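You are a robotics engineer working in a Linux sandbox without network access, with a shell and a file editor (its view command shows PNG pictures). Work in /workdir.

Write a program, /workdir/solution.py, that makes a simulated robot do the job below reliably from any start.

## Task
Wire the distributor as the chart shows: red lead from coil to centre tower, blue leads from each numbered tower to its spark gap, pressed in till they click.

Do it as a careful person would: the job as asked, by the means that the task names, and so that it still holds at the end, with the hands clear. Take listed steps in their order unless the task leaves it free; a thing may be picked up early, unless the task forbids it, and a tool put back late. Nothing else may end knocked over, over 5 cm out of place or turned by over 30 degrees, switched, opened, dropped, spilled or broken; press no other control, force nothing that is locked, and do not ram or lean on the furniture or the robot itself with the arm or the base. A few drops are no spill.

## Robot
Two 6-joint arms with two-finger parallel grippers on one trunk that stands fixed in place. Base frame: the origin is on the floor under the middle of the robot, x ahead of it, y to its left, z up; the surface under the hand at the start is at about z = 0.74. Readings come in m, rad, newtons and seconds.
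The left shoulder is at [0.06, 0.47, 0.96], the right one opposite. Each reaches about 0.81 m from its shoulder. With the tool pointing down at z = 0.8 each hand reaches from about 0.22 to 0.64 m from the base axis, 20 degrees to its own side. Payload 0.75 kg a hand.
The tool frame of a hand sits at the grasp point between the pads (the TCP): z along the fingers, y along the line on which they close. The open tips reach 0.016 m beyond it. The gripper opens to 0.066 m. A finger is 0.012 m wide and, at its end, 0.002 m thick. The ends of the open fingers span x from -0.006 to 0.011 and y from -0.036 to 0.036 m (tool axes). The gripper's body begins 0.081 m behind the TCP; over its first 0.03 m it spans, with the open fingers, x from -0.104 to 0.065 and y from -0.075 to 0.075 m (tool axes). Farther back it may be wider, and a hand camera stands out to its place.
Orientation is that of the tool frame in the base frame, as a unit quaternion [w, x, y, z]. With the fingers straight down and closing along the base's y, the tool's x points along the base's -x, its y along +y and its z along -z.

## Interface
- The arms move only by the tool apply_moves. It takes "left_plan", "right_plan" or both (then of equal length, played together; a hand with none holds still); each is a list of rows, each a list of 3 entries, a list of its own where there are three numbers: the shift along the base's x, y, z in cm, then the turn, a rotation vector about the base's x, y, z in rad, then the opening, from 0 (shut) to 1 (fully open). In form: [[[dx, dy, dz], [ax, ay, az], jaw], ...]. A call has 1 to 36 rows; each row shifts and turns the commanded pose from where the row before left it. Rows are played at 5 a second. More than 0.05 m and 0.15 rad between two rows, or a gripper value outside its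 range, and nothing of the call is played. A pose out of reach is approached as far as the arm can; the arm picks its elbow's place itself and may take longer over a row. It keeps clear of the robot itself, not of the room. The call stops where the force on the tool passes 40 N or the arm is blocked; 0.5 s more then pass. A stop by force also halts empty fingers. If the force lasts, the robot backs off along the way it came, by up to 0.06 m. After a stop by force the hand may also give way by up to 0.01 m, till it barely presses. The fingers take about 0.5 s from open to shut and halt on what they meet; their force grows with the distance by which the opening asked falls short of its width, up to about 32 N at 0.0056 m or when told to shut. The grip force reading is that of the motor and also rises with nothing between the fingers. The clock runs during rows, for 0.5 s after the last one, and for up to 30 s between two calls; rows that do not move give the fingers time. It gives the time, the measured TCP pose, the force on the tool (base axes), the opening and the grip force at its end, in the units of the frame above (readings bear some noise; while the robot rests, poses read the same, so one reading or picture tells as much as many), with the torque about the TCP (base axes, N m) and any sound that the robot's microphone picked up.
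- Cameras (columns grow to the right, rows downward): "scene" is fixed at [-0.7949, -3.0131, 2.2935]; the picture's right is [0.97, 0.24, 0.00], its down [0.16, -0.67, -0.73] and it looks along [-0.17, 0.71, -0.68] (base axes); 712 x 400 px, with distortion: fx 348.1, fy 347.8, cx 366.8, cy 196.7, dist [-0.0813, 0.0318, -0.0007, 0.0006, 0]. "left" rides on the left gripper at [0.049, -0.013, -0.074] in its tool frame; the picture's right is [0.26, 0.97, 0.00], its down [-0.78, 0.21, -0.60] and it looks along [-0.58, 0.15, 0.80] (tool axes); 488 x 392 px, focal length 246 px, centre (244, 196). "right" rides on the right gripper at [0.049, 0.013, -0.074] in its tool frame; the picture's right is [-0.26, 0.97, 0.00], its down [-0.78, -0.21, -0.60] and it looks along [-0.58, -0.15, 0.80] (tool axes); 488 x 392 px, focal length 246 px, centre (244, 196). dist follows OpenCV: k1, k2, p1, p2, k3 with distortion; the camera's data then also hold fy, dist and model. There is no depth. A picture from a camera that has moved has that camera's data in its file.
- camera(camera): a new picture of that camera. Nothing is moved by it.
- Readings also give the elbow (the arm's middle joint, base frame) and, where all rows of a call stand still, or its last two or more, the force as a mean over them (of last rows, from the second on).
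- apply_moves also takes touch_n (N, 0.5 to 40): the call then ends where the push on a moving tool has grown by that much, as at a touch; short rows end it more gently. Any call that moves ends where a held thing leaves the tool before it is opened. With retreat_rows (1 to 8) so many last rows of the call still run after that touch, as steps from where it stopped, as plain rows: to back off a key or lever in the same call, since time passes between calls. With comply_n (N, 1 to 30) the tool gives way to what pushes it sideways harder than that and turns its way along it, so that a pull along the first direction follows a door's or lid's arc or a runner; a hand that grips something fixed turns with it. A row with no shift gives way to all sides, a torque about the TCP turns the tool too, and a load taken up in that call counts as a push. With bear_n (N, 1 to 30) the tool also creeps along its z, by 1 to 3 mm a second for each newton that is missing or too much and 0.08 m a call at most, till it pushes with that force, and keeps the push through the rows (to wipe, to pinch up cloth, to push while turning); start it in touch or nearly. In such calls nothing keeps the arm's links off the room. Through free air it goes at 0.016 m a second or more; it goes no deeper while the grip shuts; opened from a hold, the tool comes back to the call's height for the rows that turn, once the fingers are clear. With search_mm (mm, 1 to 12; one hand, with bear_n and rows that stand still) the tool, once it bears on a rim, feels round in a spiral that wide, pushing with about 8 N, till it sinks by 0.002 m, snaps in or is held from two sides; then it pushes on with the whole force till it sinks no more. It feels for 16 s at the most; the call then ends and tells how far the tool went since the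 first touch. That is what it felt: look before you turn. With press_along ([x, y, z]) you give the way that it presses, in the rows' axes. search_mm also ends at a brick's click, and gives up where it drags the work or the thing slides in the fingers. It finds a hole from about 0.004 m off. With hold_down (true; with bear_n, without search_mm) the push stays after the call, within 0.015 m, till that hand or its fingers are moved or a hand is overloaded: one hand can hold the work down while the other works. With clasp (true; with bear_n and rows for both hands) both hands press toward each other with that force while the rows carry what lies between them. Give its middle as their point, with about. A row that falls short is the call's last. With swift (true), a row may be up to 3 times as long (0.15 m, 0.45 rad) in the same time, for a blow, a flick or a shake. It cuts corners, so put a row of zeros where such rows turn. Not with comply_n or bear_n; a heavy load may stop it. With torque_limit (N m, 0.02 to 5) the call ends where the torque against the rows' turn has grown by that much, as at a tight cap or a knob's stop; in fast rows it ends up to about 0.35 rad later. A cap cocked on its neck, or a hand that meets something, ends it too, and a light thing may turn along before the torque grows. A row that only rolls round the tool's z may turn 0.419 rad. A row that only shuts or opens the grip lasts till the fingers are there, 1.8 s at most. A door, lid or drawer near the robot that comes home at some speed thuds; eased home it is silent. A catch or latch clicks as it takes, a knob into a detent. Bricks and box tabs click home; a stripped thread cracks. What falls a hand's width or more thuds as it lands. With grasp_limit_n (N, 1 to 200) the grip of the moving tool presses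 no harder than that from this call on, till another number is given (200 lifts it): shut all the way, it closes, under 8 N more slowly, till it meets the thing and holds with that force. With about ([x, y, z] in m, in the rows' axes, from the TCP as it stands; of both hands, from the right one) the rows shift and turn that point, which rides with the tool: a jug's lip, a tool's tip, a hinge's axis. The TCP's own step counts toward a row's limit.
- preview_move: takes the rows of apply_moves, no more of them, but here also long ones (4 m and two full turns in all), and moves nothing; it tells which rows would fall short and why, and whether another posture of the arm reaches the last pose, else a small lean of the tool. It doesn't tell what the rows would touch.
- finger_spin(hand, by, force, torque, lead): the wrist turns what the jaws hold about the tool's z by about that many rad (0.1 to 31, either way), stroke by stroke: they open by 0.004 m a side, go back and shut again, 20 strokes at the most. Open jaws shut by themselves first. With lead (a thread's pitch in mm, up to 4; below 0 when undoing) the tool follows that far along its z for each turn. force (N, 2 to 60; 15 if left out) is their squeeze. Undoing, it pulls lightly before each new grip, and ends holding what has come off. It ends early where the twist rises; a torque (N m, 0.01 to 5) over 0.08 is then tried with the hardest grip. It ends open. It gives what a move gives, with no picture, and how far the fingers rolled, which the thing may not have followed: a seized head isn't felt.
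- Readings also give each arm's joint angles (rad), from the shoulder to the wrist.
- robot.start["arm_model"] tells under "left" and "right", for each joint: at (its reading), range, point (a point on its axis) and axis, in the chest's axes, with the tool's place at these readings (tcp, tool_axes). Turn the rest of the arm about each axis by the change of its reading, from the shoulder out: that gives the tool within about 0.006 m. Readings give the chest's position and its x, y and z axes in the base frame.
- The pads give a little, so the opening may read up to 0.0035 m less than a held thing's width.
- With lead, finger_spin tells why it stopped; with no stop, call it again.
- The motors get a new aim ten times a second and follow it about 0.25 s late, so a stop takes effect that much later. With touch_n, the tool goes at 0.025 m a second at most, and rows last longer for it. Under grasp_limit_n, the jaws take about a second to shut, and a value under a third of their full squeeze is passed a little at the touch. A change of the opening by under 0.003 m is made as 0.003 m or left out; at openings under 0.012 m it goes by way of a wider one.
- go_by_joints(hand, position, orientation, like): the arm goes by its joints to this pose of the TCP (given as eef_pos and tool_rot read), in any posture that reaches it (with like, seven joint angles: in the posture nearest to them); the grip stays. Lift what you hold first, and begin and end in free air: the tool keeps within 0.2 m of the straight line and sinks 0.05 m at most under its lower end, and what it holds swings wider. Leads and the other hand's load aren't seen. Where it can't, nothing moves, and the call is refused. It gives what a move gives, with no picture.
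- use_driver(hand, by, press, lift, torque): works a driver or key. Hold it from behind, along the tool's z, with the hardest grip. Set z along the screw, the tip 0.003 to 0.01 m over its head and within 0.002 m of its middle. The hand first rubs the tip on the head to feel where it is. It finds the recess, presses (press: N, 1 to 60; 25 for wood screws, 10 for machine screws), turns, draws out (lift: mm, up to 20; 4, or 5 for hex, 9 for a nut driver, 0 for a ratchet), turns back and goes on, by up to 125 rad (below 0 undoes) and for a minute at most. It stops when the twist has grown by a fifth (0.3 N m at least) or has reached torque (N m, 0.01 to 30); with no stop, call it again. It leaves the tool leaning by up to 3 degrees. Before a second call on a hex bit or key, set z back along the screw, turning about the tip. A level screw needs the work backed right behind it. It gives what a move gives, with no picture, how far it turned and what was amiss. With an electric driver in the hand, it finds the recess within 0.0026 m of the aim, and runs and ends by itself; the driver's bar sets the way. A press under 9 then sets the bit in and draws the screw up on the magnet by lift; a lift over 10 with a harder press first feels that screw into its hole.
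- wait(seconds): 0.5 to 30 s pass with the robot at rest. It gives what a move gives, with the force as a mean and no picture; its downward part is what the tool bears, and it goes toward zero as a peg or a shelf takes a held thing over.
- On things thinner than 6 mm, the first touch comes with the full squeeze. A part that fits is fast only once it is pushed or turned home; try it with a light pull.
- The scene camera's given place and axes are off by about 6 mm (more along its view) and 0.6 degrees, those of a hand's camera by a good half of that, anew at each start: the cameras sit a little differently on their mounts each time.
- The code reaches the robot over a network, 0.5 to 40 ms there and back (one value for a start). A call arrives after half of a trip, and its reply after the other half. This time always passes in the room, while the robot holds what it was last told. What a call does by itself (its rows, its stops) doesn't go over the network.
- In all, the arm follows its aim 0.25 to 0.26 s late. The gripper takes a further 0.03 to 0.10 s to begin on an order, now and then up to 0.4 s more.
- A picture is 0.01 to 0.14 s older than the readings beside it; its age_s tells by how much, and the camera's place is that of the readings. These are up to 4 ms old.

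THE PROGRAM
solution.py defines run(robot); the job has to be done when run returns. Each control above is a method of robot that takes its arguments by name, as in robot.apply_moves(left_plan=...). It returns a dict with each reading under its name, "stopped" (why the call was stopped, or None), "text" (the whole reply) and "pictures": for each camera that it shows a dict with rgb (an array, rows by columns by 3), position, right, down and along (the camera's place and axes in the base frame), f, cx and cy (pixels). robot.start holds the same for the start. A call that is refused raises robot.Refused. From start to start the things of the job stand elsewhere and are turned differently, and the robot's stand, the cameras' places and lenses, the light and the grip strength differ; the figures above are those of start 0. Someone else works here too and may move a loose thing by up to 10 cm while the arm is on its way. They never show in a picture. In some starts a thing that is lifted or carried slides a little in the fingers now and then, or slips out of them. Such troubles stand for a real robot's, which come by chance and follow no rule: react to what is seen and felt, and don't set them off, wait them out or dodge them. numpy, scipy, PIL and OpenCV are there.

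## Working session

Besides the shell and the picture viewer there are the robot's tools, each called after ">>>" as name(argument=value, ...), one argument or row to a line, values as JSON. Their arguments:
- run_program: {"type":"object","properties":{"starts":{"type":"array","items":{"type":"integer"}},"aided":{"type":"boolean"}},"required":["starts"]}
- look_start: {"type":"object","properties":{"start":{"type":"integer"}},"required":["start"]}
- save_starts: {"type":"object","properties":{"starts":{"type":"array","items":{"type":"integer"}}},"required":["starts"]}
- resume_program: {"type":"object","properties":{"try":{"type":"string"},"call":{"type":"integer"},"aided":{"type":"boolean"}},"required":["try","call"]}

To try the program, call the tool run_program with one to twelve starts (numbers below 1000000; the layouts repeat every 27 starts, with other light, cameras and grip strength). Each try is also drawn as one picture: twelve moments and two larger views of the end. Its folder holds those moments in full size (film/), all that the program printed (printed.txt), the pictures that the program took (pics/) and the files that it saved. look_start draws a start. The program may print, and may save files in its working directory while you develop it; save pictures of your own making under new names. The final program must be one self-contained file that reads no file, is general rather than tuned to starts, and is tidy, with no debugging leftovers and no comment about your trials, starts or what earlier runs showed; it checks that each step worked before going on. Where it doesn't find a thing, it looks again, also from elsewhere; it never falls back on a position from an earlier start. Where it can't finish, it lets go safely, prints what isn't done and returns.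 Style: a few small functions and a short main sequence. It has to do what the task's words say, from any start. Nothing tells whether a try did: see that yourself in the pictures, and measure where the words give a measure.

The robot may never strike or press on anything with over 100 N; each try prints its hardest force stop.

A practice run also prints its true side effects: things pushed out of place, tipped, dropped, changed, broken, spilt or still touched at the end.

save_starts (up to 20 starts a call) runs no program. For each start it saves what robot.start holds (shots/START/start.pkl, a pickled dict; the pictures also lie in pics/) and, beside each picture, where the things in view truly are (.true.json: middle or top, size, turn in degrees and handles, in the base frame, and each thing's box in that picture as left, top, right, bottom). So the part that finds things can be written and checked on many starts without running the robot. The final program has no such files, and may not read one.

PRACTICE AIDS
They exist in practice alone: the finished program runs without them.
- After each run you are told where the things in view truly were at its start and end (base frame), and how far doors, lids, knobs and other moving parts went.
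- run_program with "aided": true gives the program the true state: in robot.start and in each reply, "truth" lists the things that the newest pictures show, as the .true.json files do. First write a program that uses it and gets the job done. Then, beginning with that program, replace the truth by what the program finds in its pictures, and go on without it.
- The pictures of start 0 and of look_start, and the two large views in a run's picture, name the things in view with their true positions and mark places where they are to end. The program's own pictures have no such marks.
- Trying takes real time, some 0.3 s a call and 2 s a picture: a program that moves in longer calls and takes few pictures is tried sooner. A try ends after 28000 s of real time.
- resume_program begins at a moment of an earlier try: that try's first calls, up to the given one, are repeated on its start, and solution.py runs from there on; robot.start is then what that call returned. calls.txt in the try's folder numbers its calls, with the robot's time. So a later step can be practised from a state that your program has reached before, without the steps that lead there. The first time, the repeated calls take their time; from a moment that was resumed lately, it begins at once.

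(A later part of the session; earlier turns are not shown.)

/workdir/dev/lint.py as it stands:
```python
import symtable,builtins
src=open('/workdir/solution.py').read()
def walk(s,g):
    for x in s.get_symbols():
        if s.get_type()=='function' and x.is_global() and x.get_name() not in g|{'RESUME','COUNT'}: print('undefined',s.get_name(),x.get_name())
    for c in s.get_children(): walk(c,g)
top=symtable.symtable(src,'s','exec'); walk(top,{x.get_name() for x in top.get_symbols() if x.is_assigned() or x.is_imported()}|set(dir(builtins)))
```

View /workdir/pics/a.png

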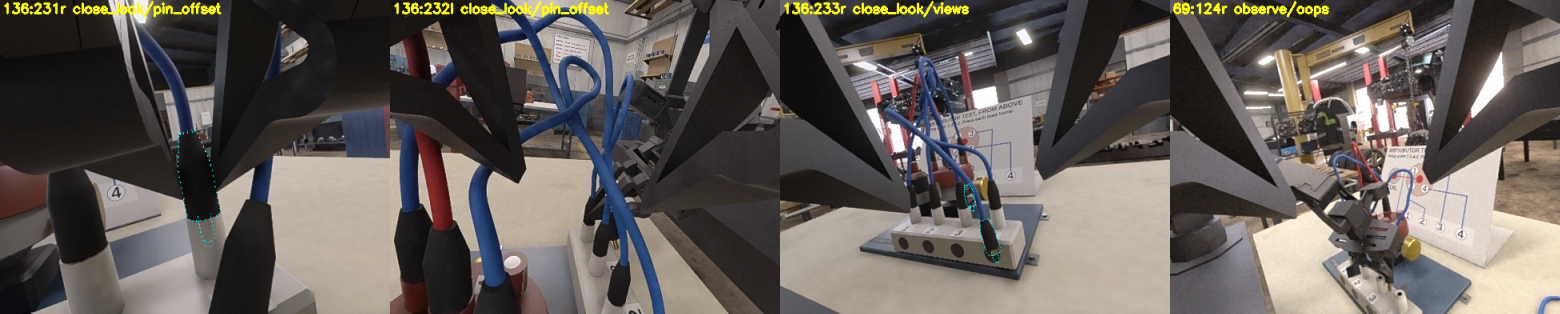

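```bash
cd /workdir && ls && ./mk.sh && wc -l solution.py src/* && cat dev/final.py && cat mk.sh
```

```text
__pycache__
dev
final_v1.py
mk.sh
mont.py
notes.txt
pics
runs
shots
solution.py
src
src_old10
src_old11
src_old12
src_old13
src_old14
src_old15
src_old3
src_old4
src_old5
src_old6
src_old7
src_old8
src_old9
start0
tmp
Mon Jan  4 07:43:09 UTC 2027
  2167 solution.py
    71 src/a_head.py
    98 src/b_view.py
   137 src/c_board.py
   175 src/d_boot.py
   238 src/e_arm.py
   265 src/f_bench.py
   533 src/g_grip.py
   249 src/h_plug.py
   328 src/i_main.py
  4261 total
import glob, re, subprocess
s = ''.join(open(f).read() for f in sorted(glob.glob('/workdir/src/[a-y]_*.py')))
def sub(a, b):
    global s
    assert s.count(a) == 1, (a, s.count(a)); s = s.replace(a, b)
s = re.sub(r"        S = (screening\(.*?, EZ\)\)); note\(.*\n        if S < ", r"        if \1 < ", s)
sub("start, snaps, forces = arm.q, arm.snaps, []", "start, snaps = arm.q, arm.snaps")
sub("oops(trouble)", 'print(f"Trying again, as {trouble}.")')
s = re.sub(r"^ *(if .*: |U = .*; )?(note|mark|forces\.append)\(.*\n", "", s, flags=re.M)
s = re.sub(r"^ *w = arm.width\n", "", s, flags=re.M)
assert not re.search(r"\bnote\(|\bmark\(|\boops\(", s)
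open('/workdir/solution.py', 'w').write(s)
subprocess.run('cd /workdir && python -m py_compile solution.py && python dev/lint.py && wc -l solution.py && date', shell=True)
#!/bin/bash
# mk.sh [RUN call count]
cd /workdir && cat src/[a-y]_*.py > solution.py
if [ -n "$1" ]; then python -c "
import pickle,base64,sys
print('RESUME = %r\nCOUNT = ${3:-5}' % base64.b64encode(pickle.dumps(pickle.load(open('runs/$1/states.pkl','rb'))[$2])))" >> solution.py; fi
cat dev/tail.py >> solution.py && python -m py_compile solution.py && python dev/lint.py && date
```

```bash
cd /workdir && python dev/final.py && sed -n 1,480p solution.py
```

```text
2062 solution.py
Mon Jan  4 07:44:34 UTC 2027
"""Wires the distributor test board: coil to centre tower, and each numbered tower to its spark gap.

The arms' readings are too coarse for a 7 mm hole, so every fine move is measured in the picture of the
hand that makes it: outline models of the board and of a boot are fitted to the picture's edges.
Lengths are in metres unless a table says mm.
"""
import re
from collections import namedtuple
from contextlib import contextmanager, suppress
from functools import cached_property, lru_cache
from itertools import combinations, product

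import cv2
import numpy as np
from scipy.optimize import least_squares
from scipy.spatial.distance import cdist
from scipy.spatial.transform import Rotation

MM = 0.001
DEG = np.pi / 180
TABLE = 0.74
EX, EY, EZ = np.eye(3)


class Trouble(Exception):
    """A step did not work."""


# ---------------------------------------------------------------- geometry

def turn(vector):
    return cv2.Rodrigues(np.asarray(vector, float))[0]


def turn_of(matrix):
    return Rotation.from_matrix(matrix).as_rotvec()


def unit(v):
    return v / np.linalg.norm(v, axis=-1, keepdims=True)


def level(angle):
    return np.array([np.cos(angle), np.sin(angle), 0.0])


def bearing(v):
    return np.arctan2(v[1], v[0])


def wrap(angle):
    return (angle + np.pi) % (2 * np.pi) - np.pi


def tool_axes(heading, pitch):
    """Fingers straight down at pitch 0; they point along the heading as the pitch grows."""
    return turn(EZ * heading) @ turn(-EY * pitch) @ np.diag([-1.0, 1.0, -1.0])


def fan(axis, about, step, count):
    """A direction, turned about another by so many steps either way."""
    return [turn(unit(about) * step * k) @ axis for k in range(-count, count + 1)]


def grid(centre, *steps):
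    """Points around a centre; each further argument is a step vector and how many steps to go either way."""
    points = centre[None]
    for vector, count in steps:
        points = (points[:, None] + np.arange(-count, count + 1)[:, None] * vector).reshape(-1, 3)
    return points


# ---------------------------------------------------------------- pictures

class View:
    """A picture with its camera's place (eye) and axes (columns: right, down, along)."""

    def __init__(self, picture):
        self.rgb = picture["rgb"].astype(np.float32) / 255
        self.lab = cv2.GaussianBlur(cv2.cvtColor(self.rgb, cv2.COLOR_RGB2Lab), (0, 0), 0.8)
        self.size = np.array(self.rgb.shape[1::-1])
        self.f = picture["f"]
        self.centre = np.array([picture["cx"], picture["cy"]]) - 0.5
        self.eye = np.array(picture["position"], float)
        self.axes = Rotation.from_matrix(np.array([picture[k] for k in ("right", "down", "along")]).T).as_matrix()
        self.board = None

    def project(self, points):
        q = (points - self.eye) @ self.axes
        return self.f * q[..., :2] / np.maximum(q[..., 2:], 1e-3) + self.centre

    def ray(self, pixel):
        return unit(self.axes @ np.append((pixel - self.centre) / self.f, 1))

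    def outline(self, points, tangents):
        """Pixels and edge normals of outline points, and which of them lie in the picture."""
        pixels = self.project(points)
        along = unit(self.project(points + 1e-4 * tangents) - pixels + 1e-9)
        return pixels, along[..., ::-1] * [-1, 1], ((pixels > 4) & (pixels < self.size - 5)).all(axis=-1)

    def nearest_edges(self, pixels, normals, reach):
        """Looks along each normal for an edge; gives its place and a weight."""
        steps = np.arange(-reach - 1, reach + 1.1, 0.5)
        line = pixels[:, None] + steps[:, None] * normals[:, None]
        colours = sum(sample(self.lab, line + k * normals[:, None, ::-1] * [-1, 1]) for k in (-1, 0, 1)) / 3
        slope = np.linalg.norm(colours[:, 2:] - colours[:, :-2], axis=2)
        before, at, after, steps = slope[:, :-2], slope[:, 1:-1], slope[:, 2:], steps[2:-2]
        merit = np.where((at > before) & (at >= after), np.minimum(at, 12) * np.exp(-(steps / reach) ** 2), 0)
        best = np.arange(len(pixels)), merit.argmax(axis=1)
        offset = steps[best[1]] + 0.25 * (before - after)[best] / np.minimum((before - 2 * at + after)[best], -1e-6)
        weight = np.clip((at[best] - 1.2) / 5, 0, 1) * (merit[best] > 0)
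        return pixels + np.clip(offset, -reach, reach)[:, None] * normals, weight

    @cached_property
    def edge_maps(self):
        """For eight directions, how much of an edge each pixel is; the maps have a margin."""
        gx, gy = cv2.Sobel(self.lab, -1, 1, 0) / 8, cv2.Sobel(self.lab, -1, 0, 1) / 8
        slopes = [np.linalg.norm(gx * np.cos(a) + gy * np.sin(a), axis=2) for a in np.arange(8) * np.pi / 8]
        return np.array([np.pad(cv2.GaussianBlur((on - off) / (on + off + 4), (0, 0), 1.2), 32)
                         for on, off in zip(slopes, slopes[4:] + slopes[:4])])

    def on_edges(self, points, tangents):
        """How well each point of an outline lies on an edge of its own direction."""
        pixels, normals, inside = self.outline(points, tangents)
        u, v = np.moveaxis(np.round(pixels).astype(int) + 32, -1, 0) * inside
        return self.edge_maps[edge_kinds(normals), v, u]

    def best_shift(self, pixels, normals, reach):
        """The shift in pixels that lays an outline best on edges of its own direction, and its score."""
        side = 2 * reach + 1
        score = np.zeros((side, side), np.float32)
        for (u, v), kind in zip(np.round(pixels).astype(int) + 32 - reach, edge_kinds(normals)):
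            score += self.edge_maps[kind, v:v + side, u:u + side]
        v, u = np.unravel_index(score.argmax(), score.shape)
        return np.array([u, v]) - reach, float(score.max())


def edge_kinds(normals):
    return np.round(np.arctan2(normals[..., 1], normals[..., 0]) * 8 / np.pi).astype(int) % 8


def sample(image, pixels):
    pixels = pixels.astype(np.float32)
    return cv2.remap(image, pixels[..., 0], pixels[..., 1], cv2.INTER_LINEAR, borderMode=cv2.BORDER_REPLICATE)


def circle(centre, radius, count, u=EX, v=EY):
    """Points and tangents."""
    a = np.linspace(0, 2 * np.pi, count, endpoint=False)[:, None]
    return centre + radius * (np.cos(a) * u + np.sin(a) * v), np.cos(a) * v - np.sin(a) * u


def segment(a, b, count):
    """Points and tangents."""
    return a + (np.arange(count)[:, None] + 0.5) / count * (b - a), np.tile(unit(b - a), (count, 1))


def flanks(eye, foot, axis, length, r0, r1, count):
    """The two silhouette lines of a cone's frustum."""
    height = (eye - foot) @ axis
    across = eye - foot - height * axis
    c = np.clip((r0 + (r1 - r0) * height / length) / np.linalg.norm(across), -1, 1)
    u, v = c * unit(across), np.sqrt(1 - c * c) * np.cross(axis, unit(across))
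    return [segment(foot + r0 * w, foot + length * axis + r1 * w, count) for w in (u + v, u - v)]


def joined(parts):
    return np.vstack([p for p, _ in parts]), np.vstack([t for _, t in parts])


# ---------------------------------------------------------------- the board

# In mm from the middle of the plate's underside; x runs from the spark gaps to the distributor.
SOCKETS = {"coil": (48.5, 118, 145), "centre tower": (48.5, 13, 148),
           "tower 1": (72.5, 37, 142), "tower 2": (24.5, 37, 142),
           "tower 3": (72.5, -11, 142), "tower 4": (24.5, -11, 142),
           **{f"gap {n}": (-63.7, 81 - 53 * n, 79) for n in (1, 2, 3, 4)}}
POST_FEET = {"coil": 118, "gap": 49.6, "tower": 122, "centre": 122}
POSTS = [(x, y, POST_FEET[name.split()[0]], z, 9.3, 9) for name, (x, y, z) in SOCKETS.items()]
BODIES = [(48.5, 13, 88.5, 122, 50, 46.3), (48.5, 13, 61, 88.5, 43.7, 43.7),
          (48.5, 118, 14, 109, 27.6, 27.6), (48.5, 118, 109, 118, 27.6, 20.4)]
ROUND_PARTS = np.array(POSTS + BODIES) * MM                      # x, y, foot, top, radius at foot and top
BOXES = np.array([[(-101.6, -159.6, 0), (104.4, 156.3, 14)], [(-101.5, -157.8, 14), (-42.2, 57.4, 49.6)]]) * MM


def fixed_board_edges():
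    parts = []
    for x, y, z0, z1, r0, r1 in ROUND_PARTS:
        count = 16 if r0 < 0.02 else 36
        parts += [circle(np.array([x, y, z0]), r0, count), circle(np.array([x, y, z1]), r1, count)]
    for name, top in SOCKETS.items():
        parts.append(circle(np.array(top) * MM, 3.7 * MM, 12))
        if name.startswith("gap"):
            parts.append(circle(np.array([-101.5, top[1], 32.2]) * MM, 10.9 * MM, 12, EY, EZ))
    parts += [circle(np.array([48.5, 118, z]) * MM, 27.6 * MM, 36) for z in (44.2, 70.4)]
    for (x0, y0, _), (x1, y1, z) in BOXES:
        corners = np.array([[x0, y0, z], [x1, y0, z], [x1, y1, z], [x0, y1, z]])
        parts += [segment(a, b, int(np.linalg.norm(b - a) / 0.008)) for a, b in zip(corners, np.roll(corners, 1, 0))]
    return parts


BOARD_EDGES = fixed_board_edges()


def hidden_by_board(points, eye):
    """Which points the board's own parts hide from the eye (all in the board's frame)."""
    sight = eye - points + 1e-9
    hidden = np.zeros(len(points), bool)
    for x, y, z0, z1, r0, r1 in ROUND_PARTS:
        a, b = (z0 + 3e-4 - points[:, 2]) / sight[:, 2], (z1 - 3e-4 - points[:, 2]) / sight[:, 2]
        first, last = np.maximum(np.minimum(a, b), 0), np.minimum(np.maximum(a, b), 1)
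        t = (([x, y] - points[:, :2]) * sight[:, :2]).sum(axis=1) / (sight[:, :2] ** 2).sum(axis=1)
        q = points + np.clip(t, first, last)[:, None] * sight
        radius = r0 + (r1 - r0) * (q[:, 2] - z0) / (z1 - z0)
        hidden |= (first < last) & (np.hypot(q[:, 0] - x, q[:, 1] - y) < radius - 3e-4)
    for low, high in BOXES:
        a, b = (low + 5e-4 - points) / sight, (high - 5e-4 - points) / sight
        hidden |= np.maximum(np.minimum(a, b).max(axis=1), 0) < np.minimum(np.maximum(a, b).min(axis=1), 1)
    return hidden


class Board:
    def __init__(self, x, y, yaw):
        self.origin, self.yaw, self.axes = np.array([x, y, TABLE]), yaw, turn(EZ * yaw)

    def world(self, points):
        return points @ self.axes.T + self.origin

    def local(self, points):
        return (points - self.origin) @ self.axes

    def socket(self, name):
        return self.world(np.array(SOCKETS[name]) * MM)

    def edges(self, view):
        """The points of the board's edges that the view should show, their pixels and edge normals."""
        eye = self.local(view.eye)
        parts = list(BOARD_EDGES)
        for x, y, z0, z1, r0, r1 in ROUND_PARTS:
            parts += flanks(eye, np.array([x, y, z0]), EZ, z1 - z0, r0, r1, int((z1 - z0) / 0.005) + 2)
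        points, tangents = joined(parts)
        pixels, normals, inside = view.outline(self.world(points), tangents @ self.axes.T)
        inside[inside] = ~hidden_by_board(points[inside], eye)
        return self.world(points[inside]), pixels[inside], normals[inside]

    def align(self, view, reaches=(6, 5, 4, 3, 2, 2), sway=0.01, swing=0.04):
        """Corrects the view's camera pose till the board's edges fit; gives how many of them do."""
        eye0, axes0, agree = view.eye, view.axes, 0
        for reach in reaches:
            points, pixels, normals = self.edges(view)
            if len(points) < 30:
                return 0
            found, weight = view.nearest_edges(pixels, normals, reach)
            for _ in range(4):
                arm = points - view.eye
                depth = arm @ view.axes[:, 2]
                pixels = view.project(points)
                miss = ((found - pixels) * normals).sum(axis=1)
                slope = np.c_[view.f * normals, -((pixels - view.centre) * normals).sum(axis=1)] @ view.axes.T
                slope = -np.c_[slope, np.cross(arm, slope)] / depth[:, None]
                w = weight / (1 + (miss * 4 / reach) ** 2)
                prior = np.repeat([sway, swing], 3) ** -2.0
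                drift = np.r_[view.eye - eye0, turn_of(view.axes @ axes0.T)]
                step = np.linalg.solve(slope.T @ (w[:, None] * slope) + np.diag(prior),
                                       slope.T @ (w * miss) - prior * drift)
                view.eye, view.axes = view.eye + step[:3], turn(step[3:]) @ view.axes
            agree = float(weight @ (np.abs(miss) < 0.7))
        return agree


def search_board(view):
    """Finds the board anywhere before the robot; gives the camera's pose in the board's frame and the fit."""
    guesses = []
    for x in np.arange(0.40, 0.61, 0.05):
        for y in np.arange(-0.20, 0.21, 0.05):
            for yaw in np.arange(-30, 31, 6) * DEG:
                _, pixels, normals = Board(x, y, yaw).edges(view)
                shift, score = view.best_shift(pixels[::2], normals[::2], 22)
                guesses.append((score, x, y, yaw, *shift))
    read, fits = (view.eye, view.axes), []
    for _, x, y, yaw, du, dv in sorted(guesses, reverse=True)[:6]:
        board = Board(x, y, yaw)
        view.axes = view.axes @ turn(np.array([dv, -du, 0]) / view.f)
        agree = board.align(view, (8, 6, 5, 4, 3, 2, 2), 0.03, 0.1)
        fits.append((agree, board.local(view.eye), board.axes.T @ view.axes))
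        view.eye, view.axes = read
    return max(fits, key=lambda fit: fit[0])


# ---------------------------------------------------------------- the chart

CHART = np.array([(0, -210, 1), (0, 210, 1), (141, 210, 264), (141, -210, 264)]) * MM    # the corners of its leaning face


def find_chart(views):
    """The corners of the chart behind the board; they and the views are in the board's frame."""
    feet = grid(0.18 * EX, (EX * 0.004, 18), (EY * 0.005, 36))

    def best(yaw):
        corners = CHART @ turn(EZ * yaw).T
        points, tangents = joined([segment(a, b, 12) for a, b in zip(corners, np.roll(corners, 1, 0))])
        scores = sum(view.on_edges(feet[:, None] + points, tangents).sum(axis=1) for view in views)
        return scores.max(), feet[scores.argmax()] + corners

    return max(map(best, np.arange(-27, 28, 1.5) * DEG), key=lambda found: found[0])[1]


# ---------------------------------------------------------------- the boots

# Distance from the pin's tip and radius, in mm: chamfer, pin, body, cone.
BOOT = np.array([(0, 1.6), (1.8, 3.2), (14, 3.2), (14, 8), (38, 8), (54, 4.2)]) * MM
PIN = 14 * MM
# Spots (along, across) that should be black, brass and cable, and pairs of spots on either side of the outline.
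BLACK_SPOTS = np.array([(s, t) for s in (19, 25, 31, 37) for t in (-5, 0, 5)] + [(43, -3), (43, 3), (49, 0)]) * MM
BRASS_SPOTS = np.array([(s, t) for s in (3, 6, 9) for t in (-1.5, 1.5)]) * MM
CABLE_SPOTS = np.array([(58, 0), (61, 0), (64, 0)]) * MM
FLANK_PAIRS = np.array([[(s, k * (r - 2.5)), (s, k * (r + 3))] for k in (1, -1)
                        for s, r in ((18, 8), (25, 8), (32, 8), (38, 8), (44, 6.5), (50, 5.2))]) * MM
END_PAIRS = np.array([[(s, 0), (s, t)] for s in (4, 8, 62) for t in (-7, 7)]
                     + [[(17, 6), (10, 7)], [(17, -6), (10, -7)], [(3, 0), (-4, 0)], [(49, 0), (59, 0)]]) * MM


def ramp(x, low, high):
    return np.clip((x - low) / (high - low), 0, 1)


def colour_maps(view):
    """How black, brass, red and blue each pixel is."""
    r, g, b = cv2.GaussianBlur(view.rgb, (0, 0), 0.8).transpose(2, 0, 1)
    top = np.maximum(np.maximum(r, g), b)
    light = np.percentile(top, 92)
    scale = top + 0.04
    black = ramp(top / light, 0.62, 0.42) * ramp((top - np.minimum(np.minimum(r, g), b)) / light, 0.16, 0.08)
    brass = ramp((g - b) / scale, 0.14, 0.30) * ramp((r - g) / scale, 0.42, 0.30) * ramp((r - g) / scale, -0.04, 0.03)
    red = ramp((r - g) / scale, 0.25, 0.50)
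    blue = ramp((b - r) / scale, 0.20, 0.45)
    return np.dstack([black, brass, red, blue])


def boot_scores(view, maps, tips, axis):
    """For each guess, how much it looks like a boot, and how red and how blue its cable is."""
    across = unit(np.cross(axis, tips - view.eye))

    def at(image, spots):
        return sample(image, view.project(tips[:, None] + spots[:, :1] * axis + spots[:, 1:] * across[:, None]))

    flanks, ends = (ramp(np.linalg.norm(at(view.lab, pairs[:, 0]) - at(view.lab, pairs[:, 1]), axis=2), 2, 10).mean(axis=1)
                    for pairs in (FLANK_PAIRS, END_PAIRS))
    black, brass, cable = (at(maps, spots).mean(axis=1) for spots in (BLACK_SPOTS, BRASS_SPOTS, CABLE_SPOTS))
    return flanks * ends * black[:, 0] ** 2 * (0.5 + 0.5 * brass[:, 1]) * (0.3 + 0.7 * cable[:, 2:].max(axis=1)), cable[:, 2:]


class Boot:
    """A boot by its pin's tip and its axis, which points to the cable; tail leads from the tip to points on the cable."""

    def __init__(self, tip, axis, colour=None, tail=np.zeros((0, 3))):
        self.tip, self.axis, self.colour, self.tail = tip, unit(axis), colour, tail

    def at(self, distance):
        return self.tip + distance * self.axis

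    def overlaps(self, other, eye):
        """Whether the two look like one boot from there."""
        mine, theirs = (unit(np.array([boot.at(s) for s in (0.022, 0.032, 0.042)]) - eye) for boot in (self, other))
        return np.linalg.norm(mine[:, None] - theirs, axis=2).min() * np.linalg.norm(self.tip - eye) < 0.008

    def edges(self, eye):
        parts = []
        for (s0, r0), (s1, r1), count in zip(BOOT[[0, 1, 3, 4]], BOOT[[1, 2, 4, 5]], (1, 6, 9, 7)):
            parts += flanks(eye, self.at(s0), self.axis, s1 - s0, r0, r1, count)
        across = unit(np.cross(self.axis, eye - self.tip))
        near = np.cross(across, self.axis)
        for (s, r), count in zip(BOOT[[0, 3, 5]], (4, 9, 5)):
            side = 1 if s > PIN or (eye - self.at(s)) @ self.axis > 0 else -1
            a = np.linspace(-1, 1, count)[:, None]
            parts.append((self.at(s) + r * (side * np.cos(a) * near + np.sin(a) * across),
                          np.cos(a) * across - side * np.sin(a) * near))
        return joined(parts)

    def moved(self, step):
        middle, axis = self.at(0.027) + step[:3], turn(step[3:]) @ self.axis
        return Boot(middle - 0.027 * axis, axis, self.colour)

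    def fitted(self, views, belief, reaches=(5, 4, 3, 2, 2)):
        """Fits the outline to the views' edges; belief(boot) gives what else is known, in standard deviations.

        Blur and the fingers falsify the boot's width, so that is left free and its length tells the range.
        """
        boot, swell = self, 0.04
        for reach in reaches:
            marks, in_sight = [], 0
            for view in views:
                points, tangents = boot.edges(view.eye)
                arms = points - boot.at(0.027)
                radial = arms - np.outer(arms @ boot.axis, boot.axis)
                pixels, normals, inside = view.outline(points + swell * radial, tangents)
                found, weight = view.nearest_edges(pixels, normals, reach)
                if view.board:
                    inside &= ~hidden_by_board(view.board.local(points), view.board.local(view.eye))
                marks.append((view, arms, radial, found, normals, weight * inside))
                in_sight += max(inside.sum(), 0.7 * len(inside))

            def misses(x):
                middle, spin = boot.at(0.027) + x[:3], turn(x[3:6])
                return np.concatenate([((view.project(middle + (arms + x[6] * radial) @ spin.T) - found) * normals).sum(axis=1)
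                                       for view, arms, radial, found, normals, _ in marks])

            def costs(x):
                miss = misses(x)
                return np.r_[np.sqrt(weights) * miss / (1 + (miss * 4 / reach) ** 2) ** 0.4,
                             belief(boot.moved(x[:6])), x[3:6], (x[6] - 0.04) / 0.08]

            weights = np.concatenate([mark[-1] for mark in marks])
            x = least_squares(costs, np.r_[np.zeros(6), swell], x_scale=[1e-3] * 3 + [0.03] * 4, max_nfev=8).x
            agree = float(weights @ (np.abs(misses(x)) < 0.8)) / in_sight
            boot, swell = boot.moved(x[:6]), x[6]
        boot.agree, boot.swell = agree, swell
        return boot


def best_boots(view, middles, axes, least, most):
    """The boots that the view shows, out of all pairs of these middles and axes, best first."""
    maps, guesses = colour_maps(view), []

    def colours(points):
        pixels = view.project(points)
        inside = ((pixels > 0) & (pixels < view.size)).all(axis=1)
        return maps[tuple((pixels * inside[:, None]).astype(int).T[::-1])] * inside[:, None]

    middles = middles[colours(middles)[:, 0] > 0.5]
    for axis in axes:
        tips = middles[colours(middles + 0.033 * axis)[:, 2:].max(axis=1) > 0.15][:30000] - 0.027 * axis
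        if len(tips):
            score, cable = boot_scores(view, maps, tips, axis)
            guesses += [(score[i], tips[i], axis, cable[i]) for i in np.flatnonzero(score > least)]
    boots = []
    for score, tip, axis, (red, blue) in sorted(guesses, key=lambda guess: -guess[0])[:3000]:
        boot = Boot(tip, axis, "red" if red > blue else "blue")
        boot.score = score
        if len(boots) < most and not any(boot.overlaps(other, view.eye) for other in boots):
            boots.append(boot)
    return boots


def likeness(view, boot):
    """How sure a fitted boot is: about 2 for a plain one, below 1 for a dark patch beside a passing cable."""
    maps, across = colour_maps(view), unit(np.cross(boot.axis, boot.tip - view.eye))

    def at(image, spots):
        return sample(image, view.project(boot.tip + spots @ [boot.axis, across])[None])[0]

    ring = at(maps, circle(np.array([0.06, 0]), 0.011, 24, *np.eye(2))[0])[:, 2:].max(axis=1)
    passing = max(np.minimum(ring, np.roll(ring, k)).max() for k in range(9, 13))
    mottled = ramp(at(view.lab, BLACK_SPOTS * [1, 0.7]).std(axis=0).sum(), 5, 14)
    return (boot_scores(view, maps, boot.tip[None], boot.axis)[0][0] + boot.agree + 0.3 * at(maps, BRASS_SPOTS)[:, 1].max()
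            - 0.5 * passing - 0.4 * mottled)


def cable_map(view, colour):
    """How much each pixel has a cable's colour, which is fuller than that of the cap or the plate."""
    r, g, b = cv2.GaussianBlur(view.rgb, (0, 0), 0.8).transpose(2, 0, 1)
    fullness = (r - g) / (r + 0.06) if colour == "red" else (b - r) / (b + 0.06)
    return np.minimum(1.5 * cv2.GaussianBlur(ramp(fullness, 0.35, 0.55), (0, 0), 2), 1)


def trace_cable(boot, views):
    """Follows a boot's cable for a hand's width through several views; gives the boot's tail."""
    maps = [cable_map(view, boot.colour) for view in views]
    paths, scores = np.array([[boot.at(0.042), boot.at(0.054)]]), np.zeros(1)
    steps = grid(np.zeros(3), *[(0.003 * axis, 4) for axis in np.eye(3)])
    steps = steps[abs(np.linalg.norm(steps, axis=1) - 0.012) < 0.0015]
    for _ in range(9):
        points, bend = paths[:, -1:] + steps, 1 - unit(paths[:, -1] - paths[:, -2]) @ unit(steps).T
        scores = scores[:, None] - bend - 10 * ramp(bend, 0.8, 1.2) + np.mean(
            [sample(colour, view.project(points)) for colour, view in zip(maps, views)], axis=0) ** 2
        best = np.unravel_index(np.argsort(-scores, axis=None)[:3000], scores.shape)
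        paths, scores = np.concatenate([paths[best[0]], points[best][:, None]], axis=1), scores[best]
        _, distinct = np.unique(paths[:, -1].round(5), axis=0, return_index=True)
        paths, scores = paths[distinct], scores[distinct]
    return paths[scores.argmax(), 2:] - boot.tip
```

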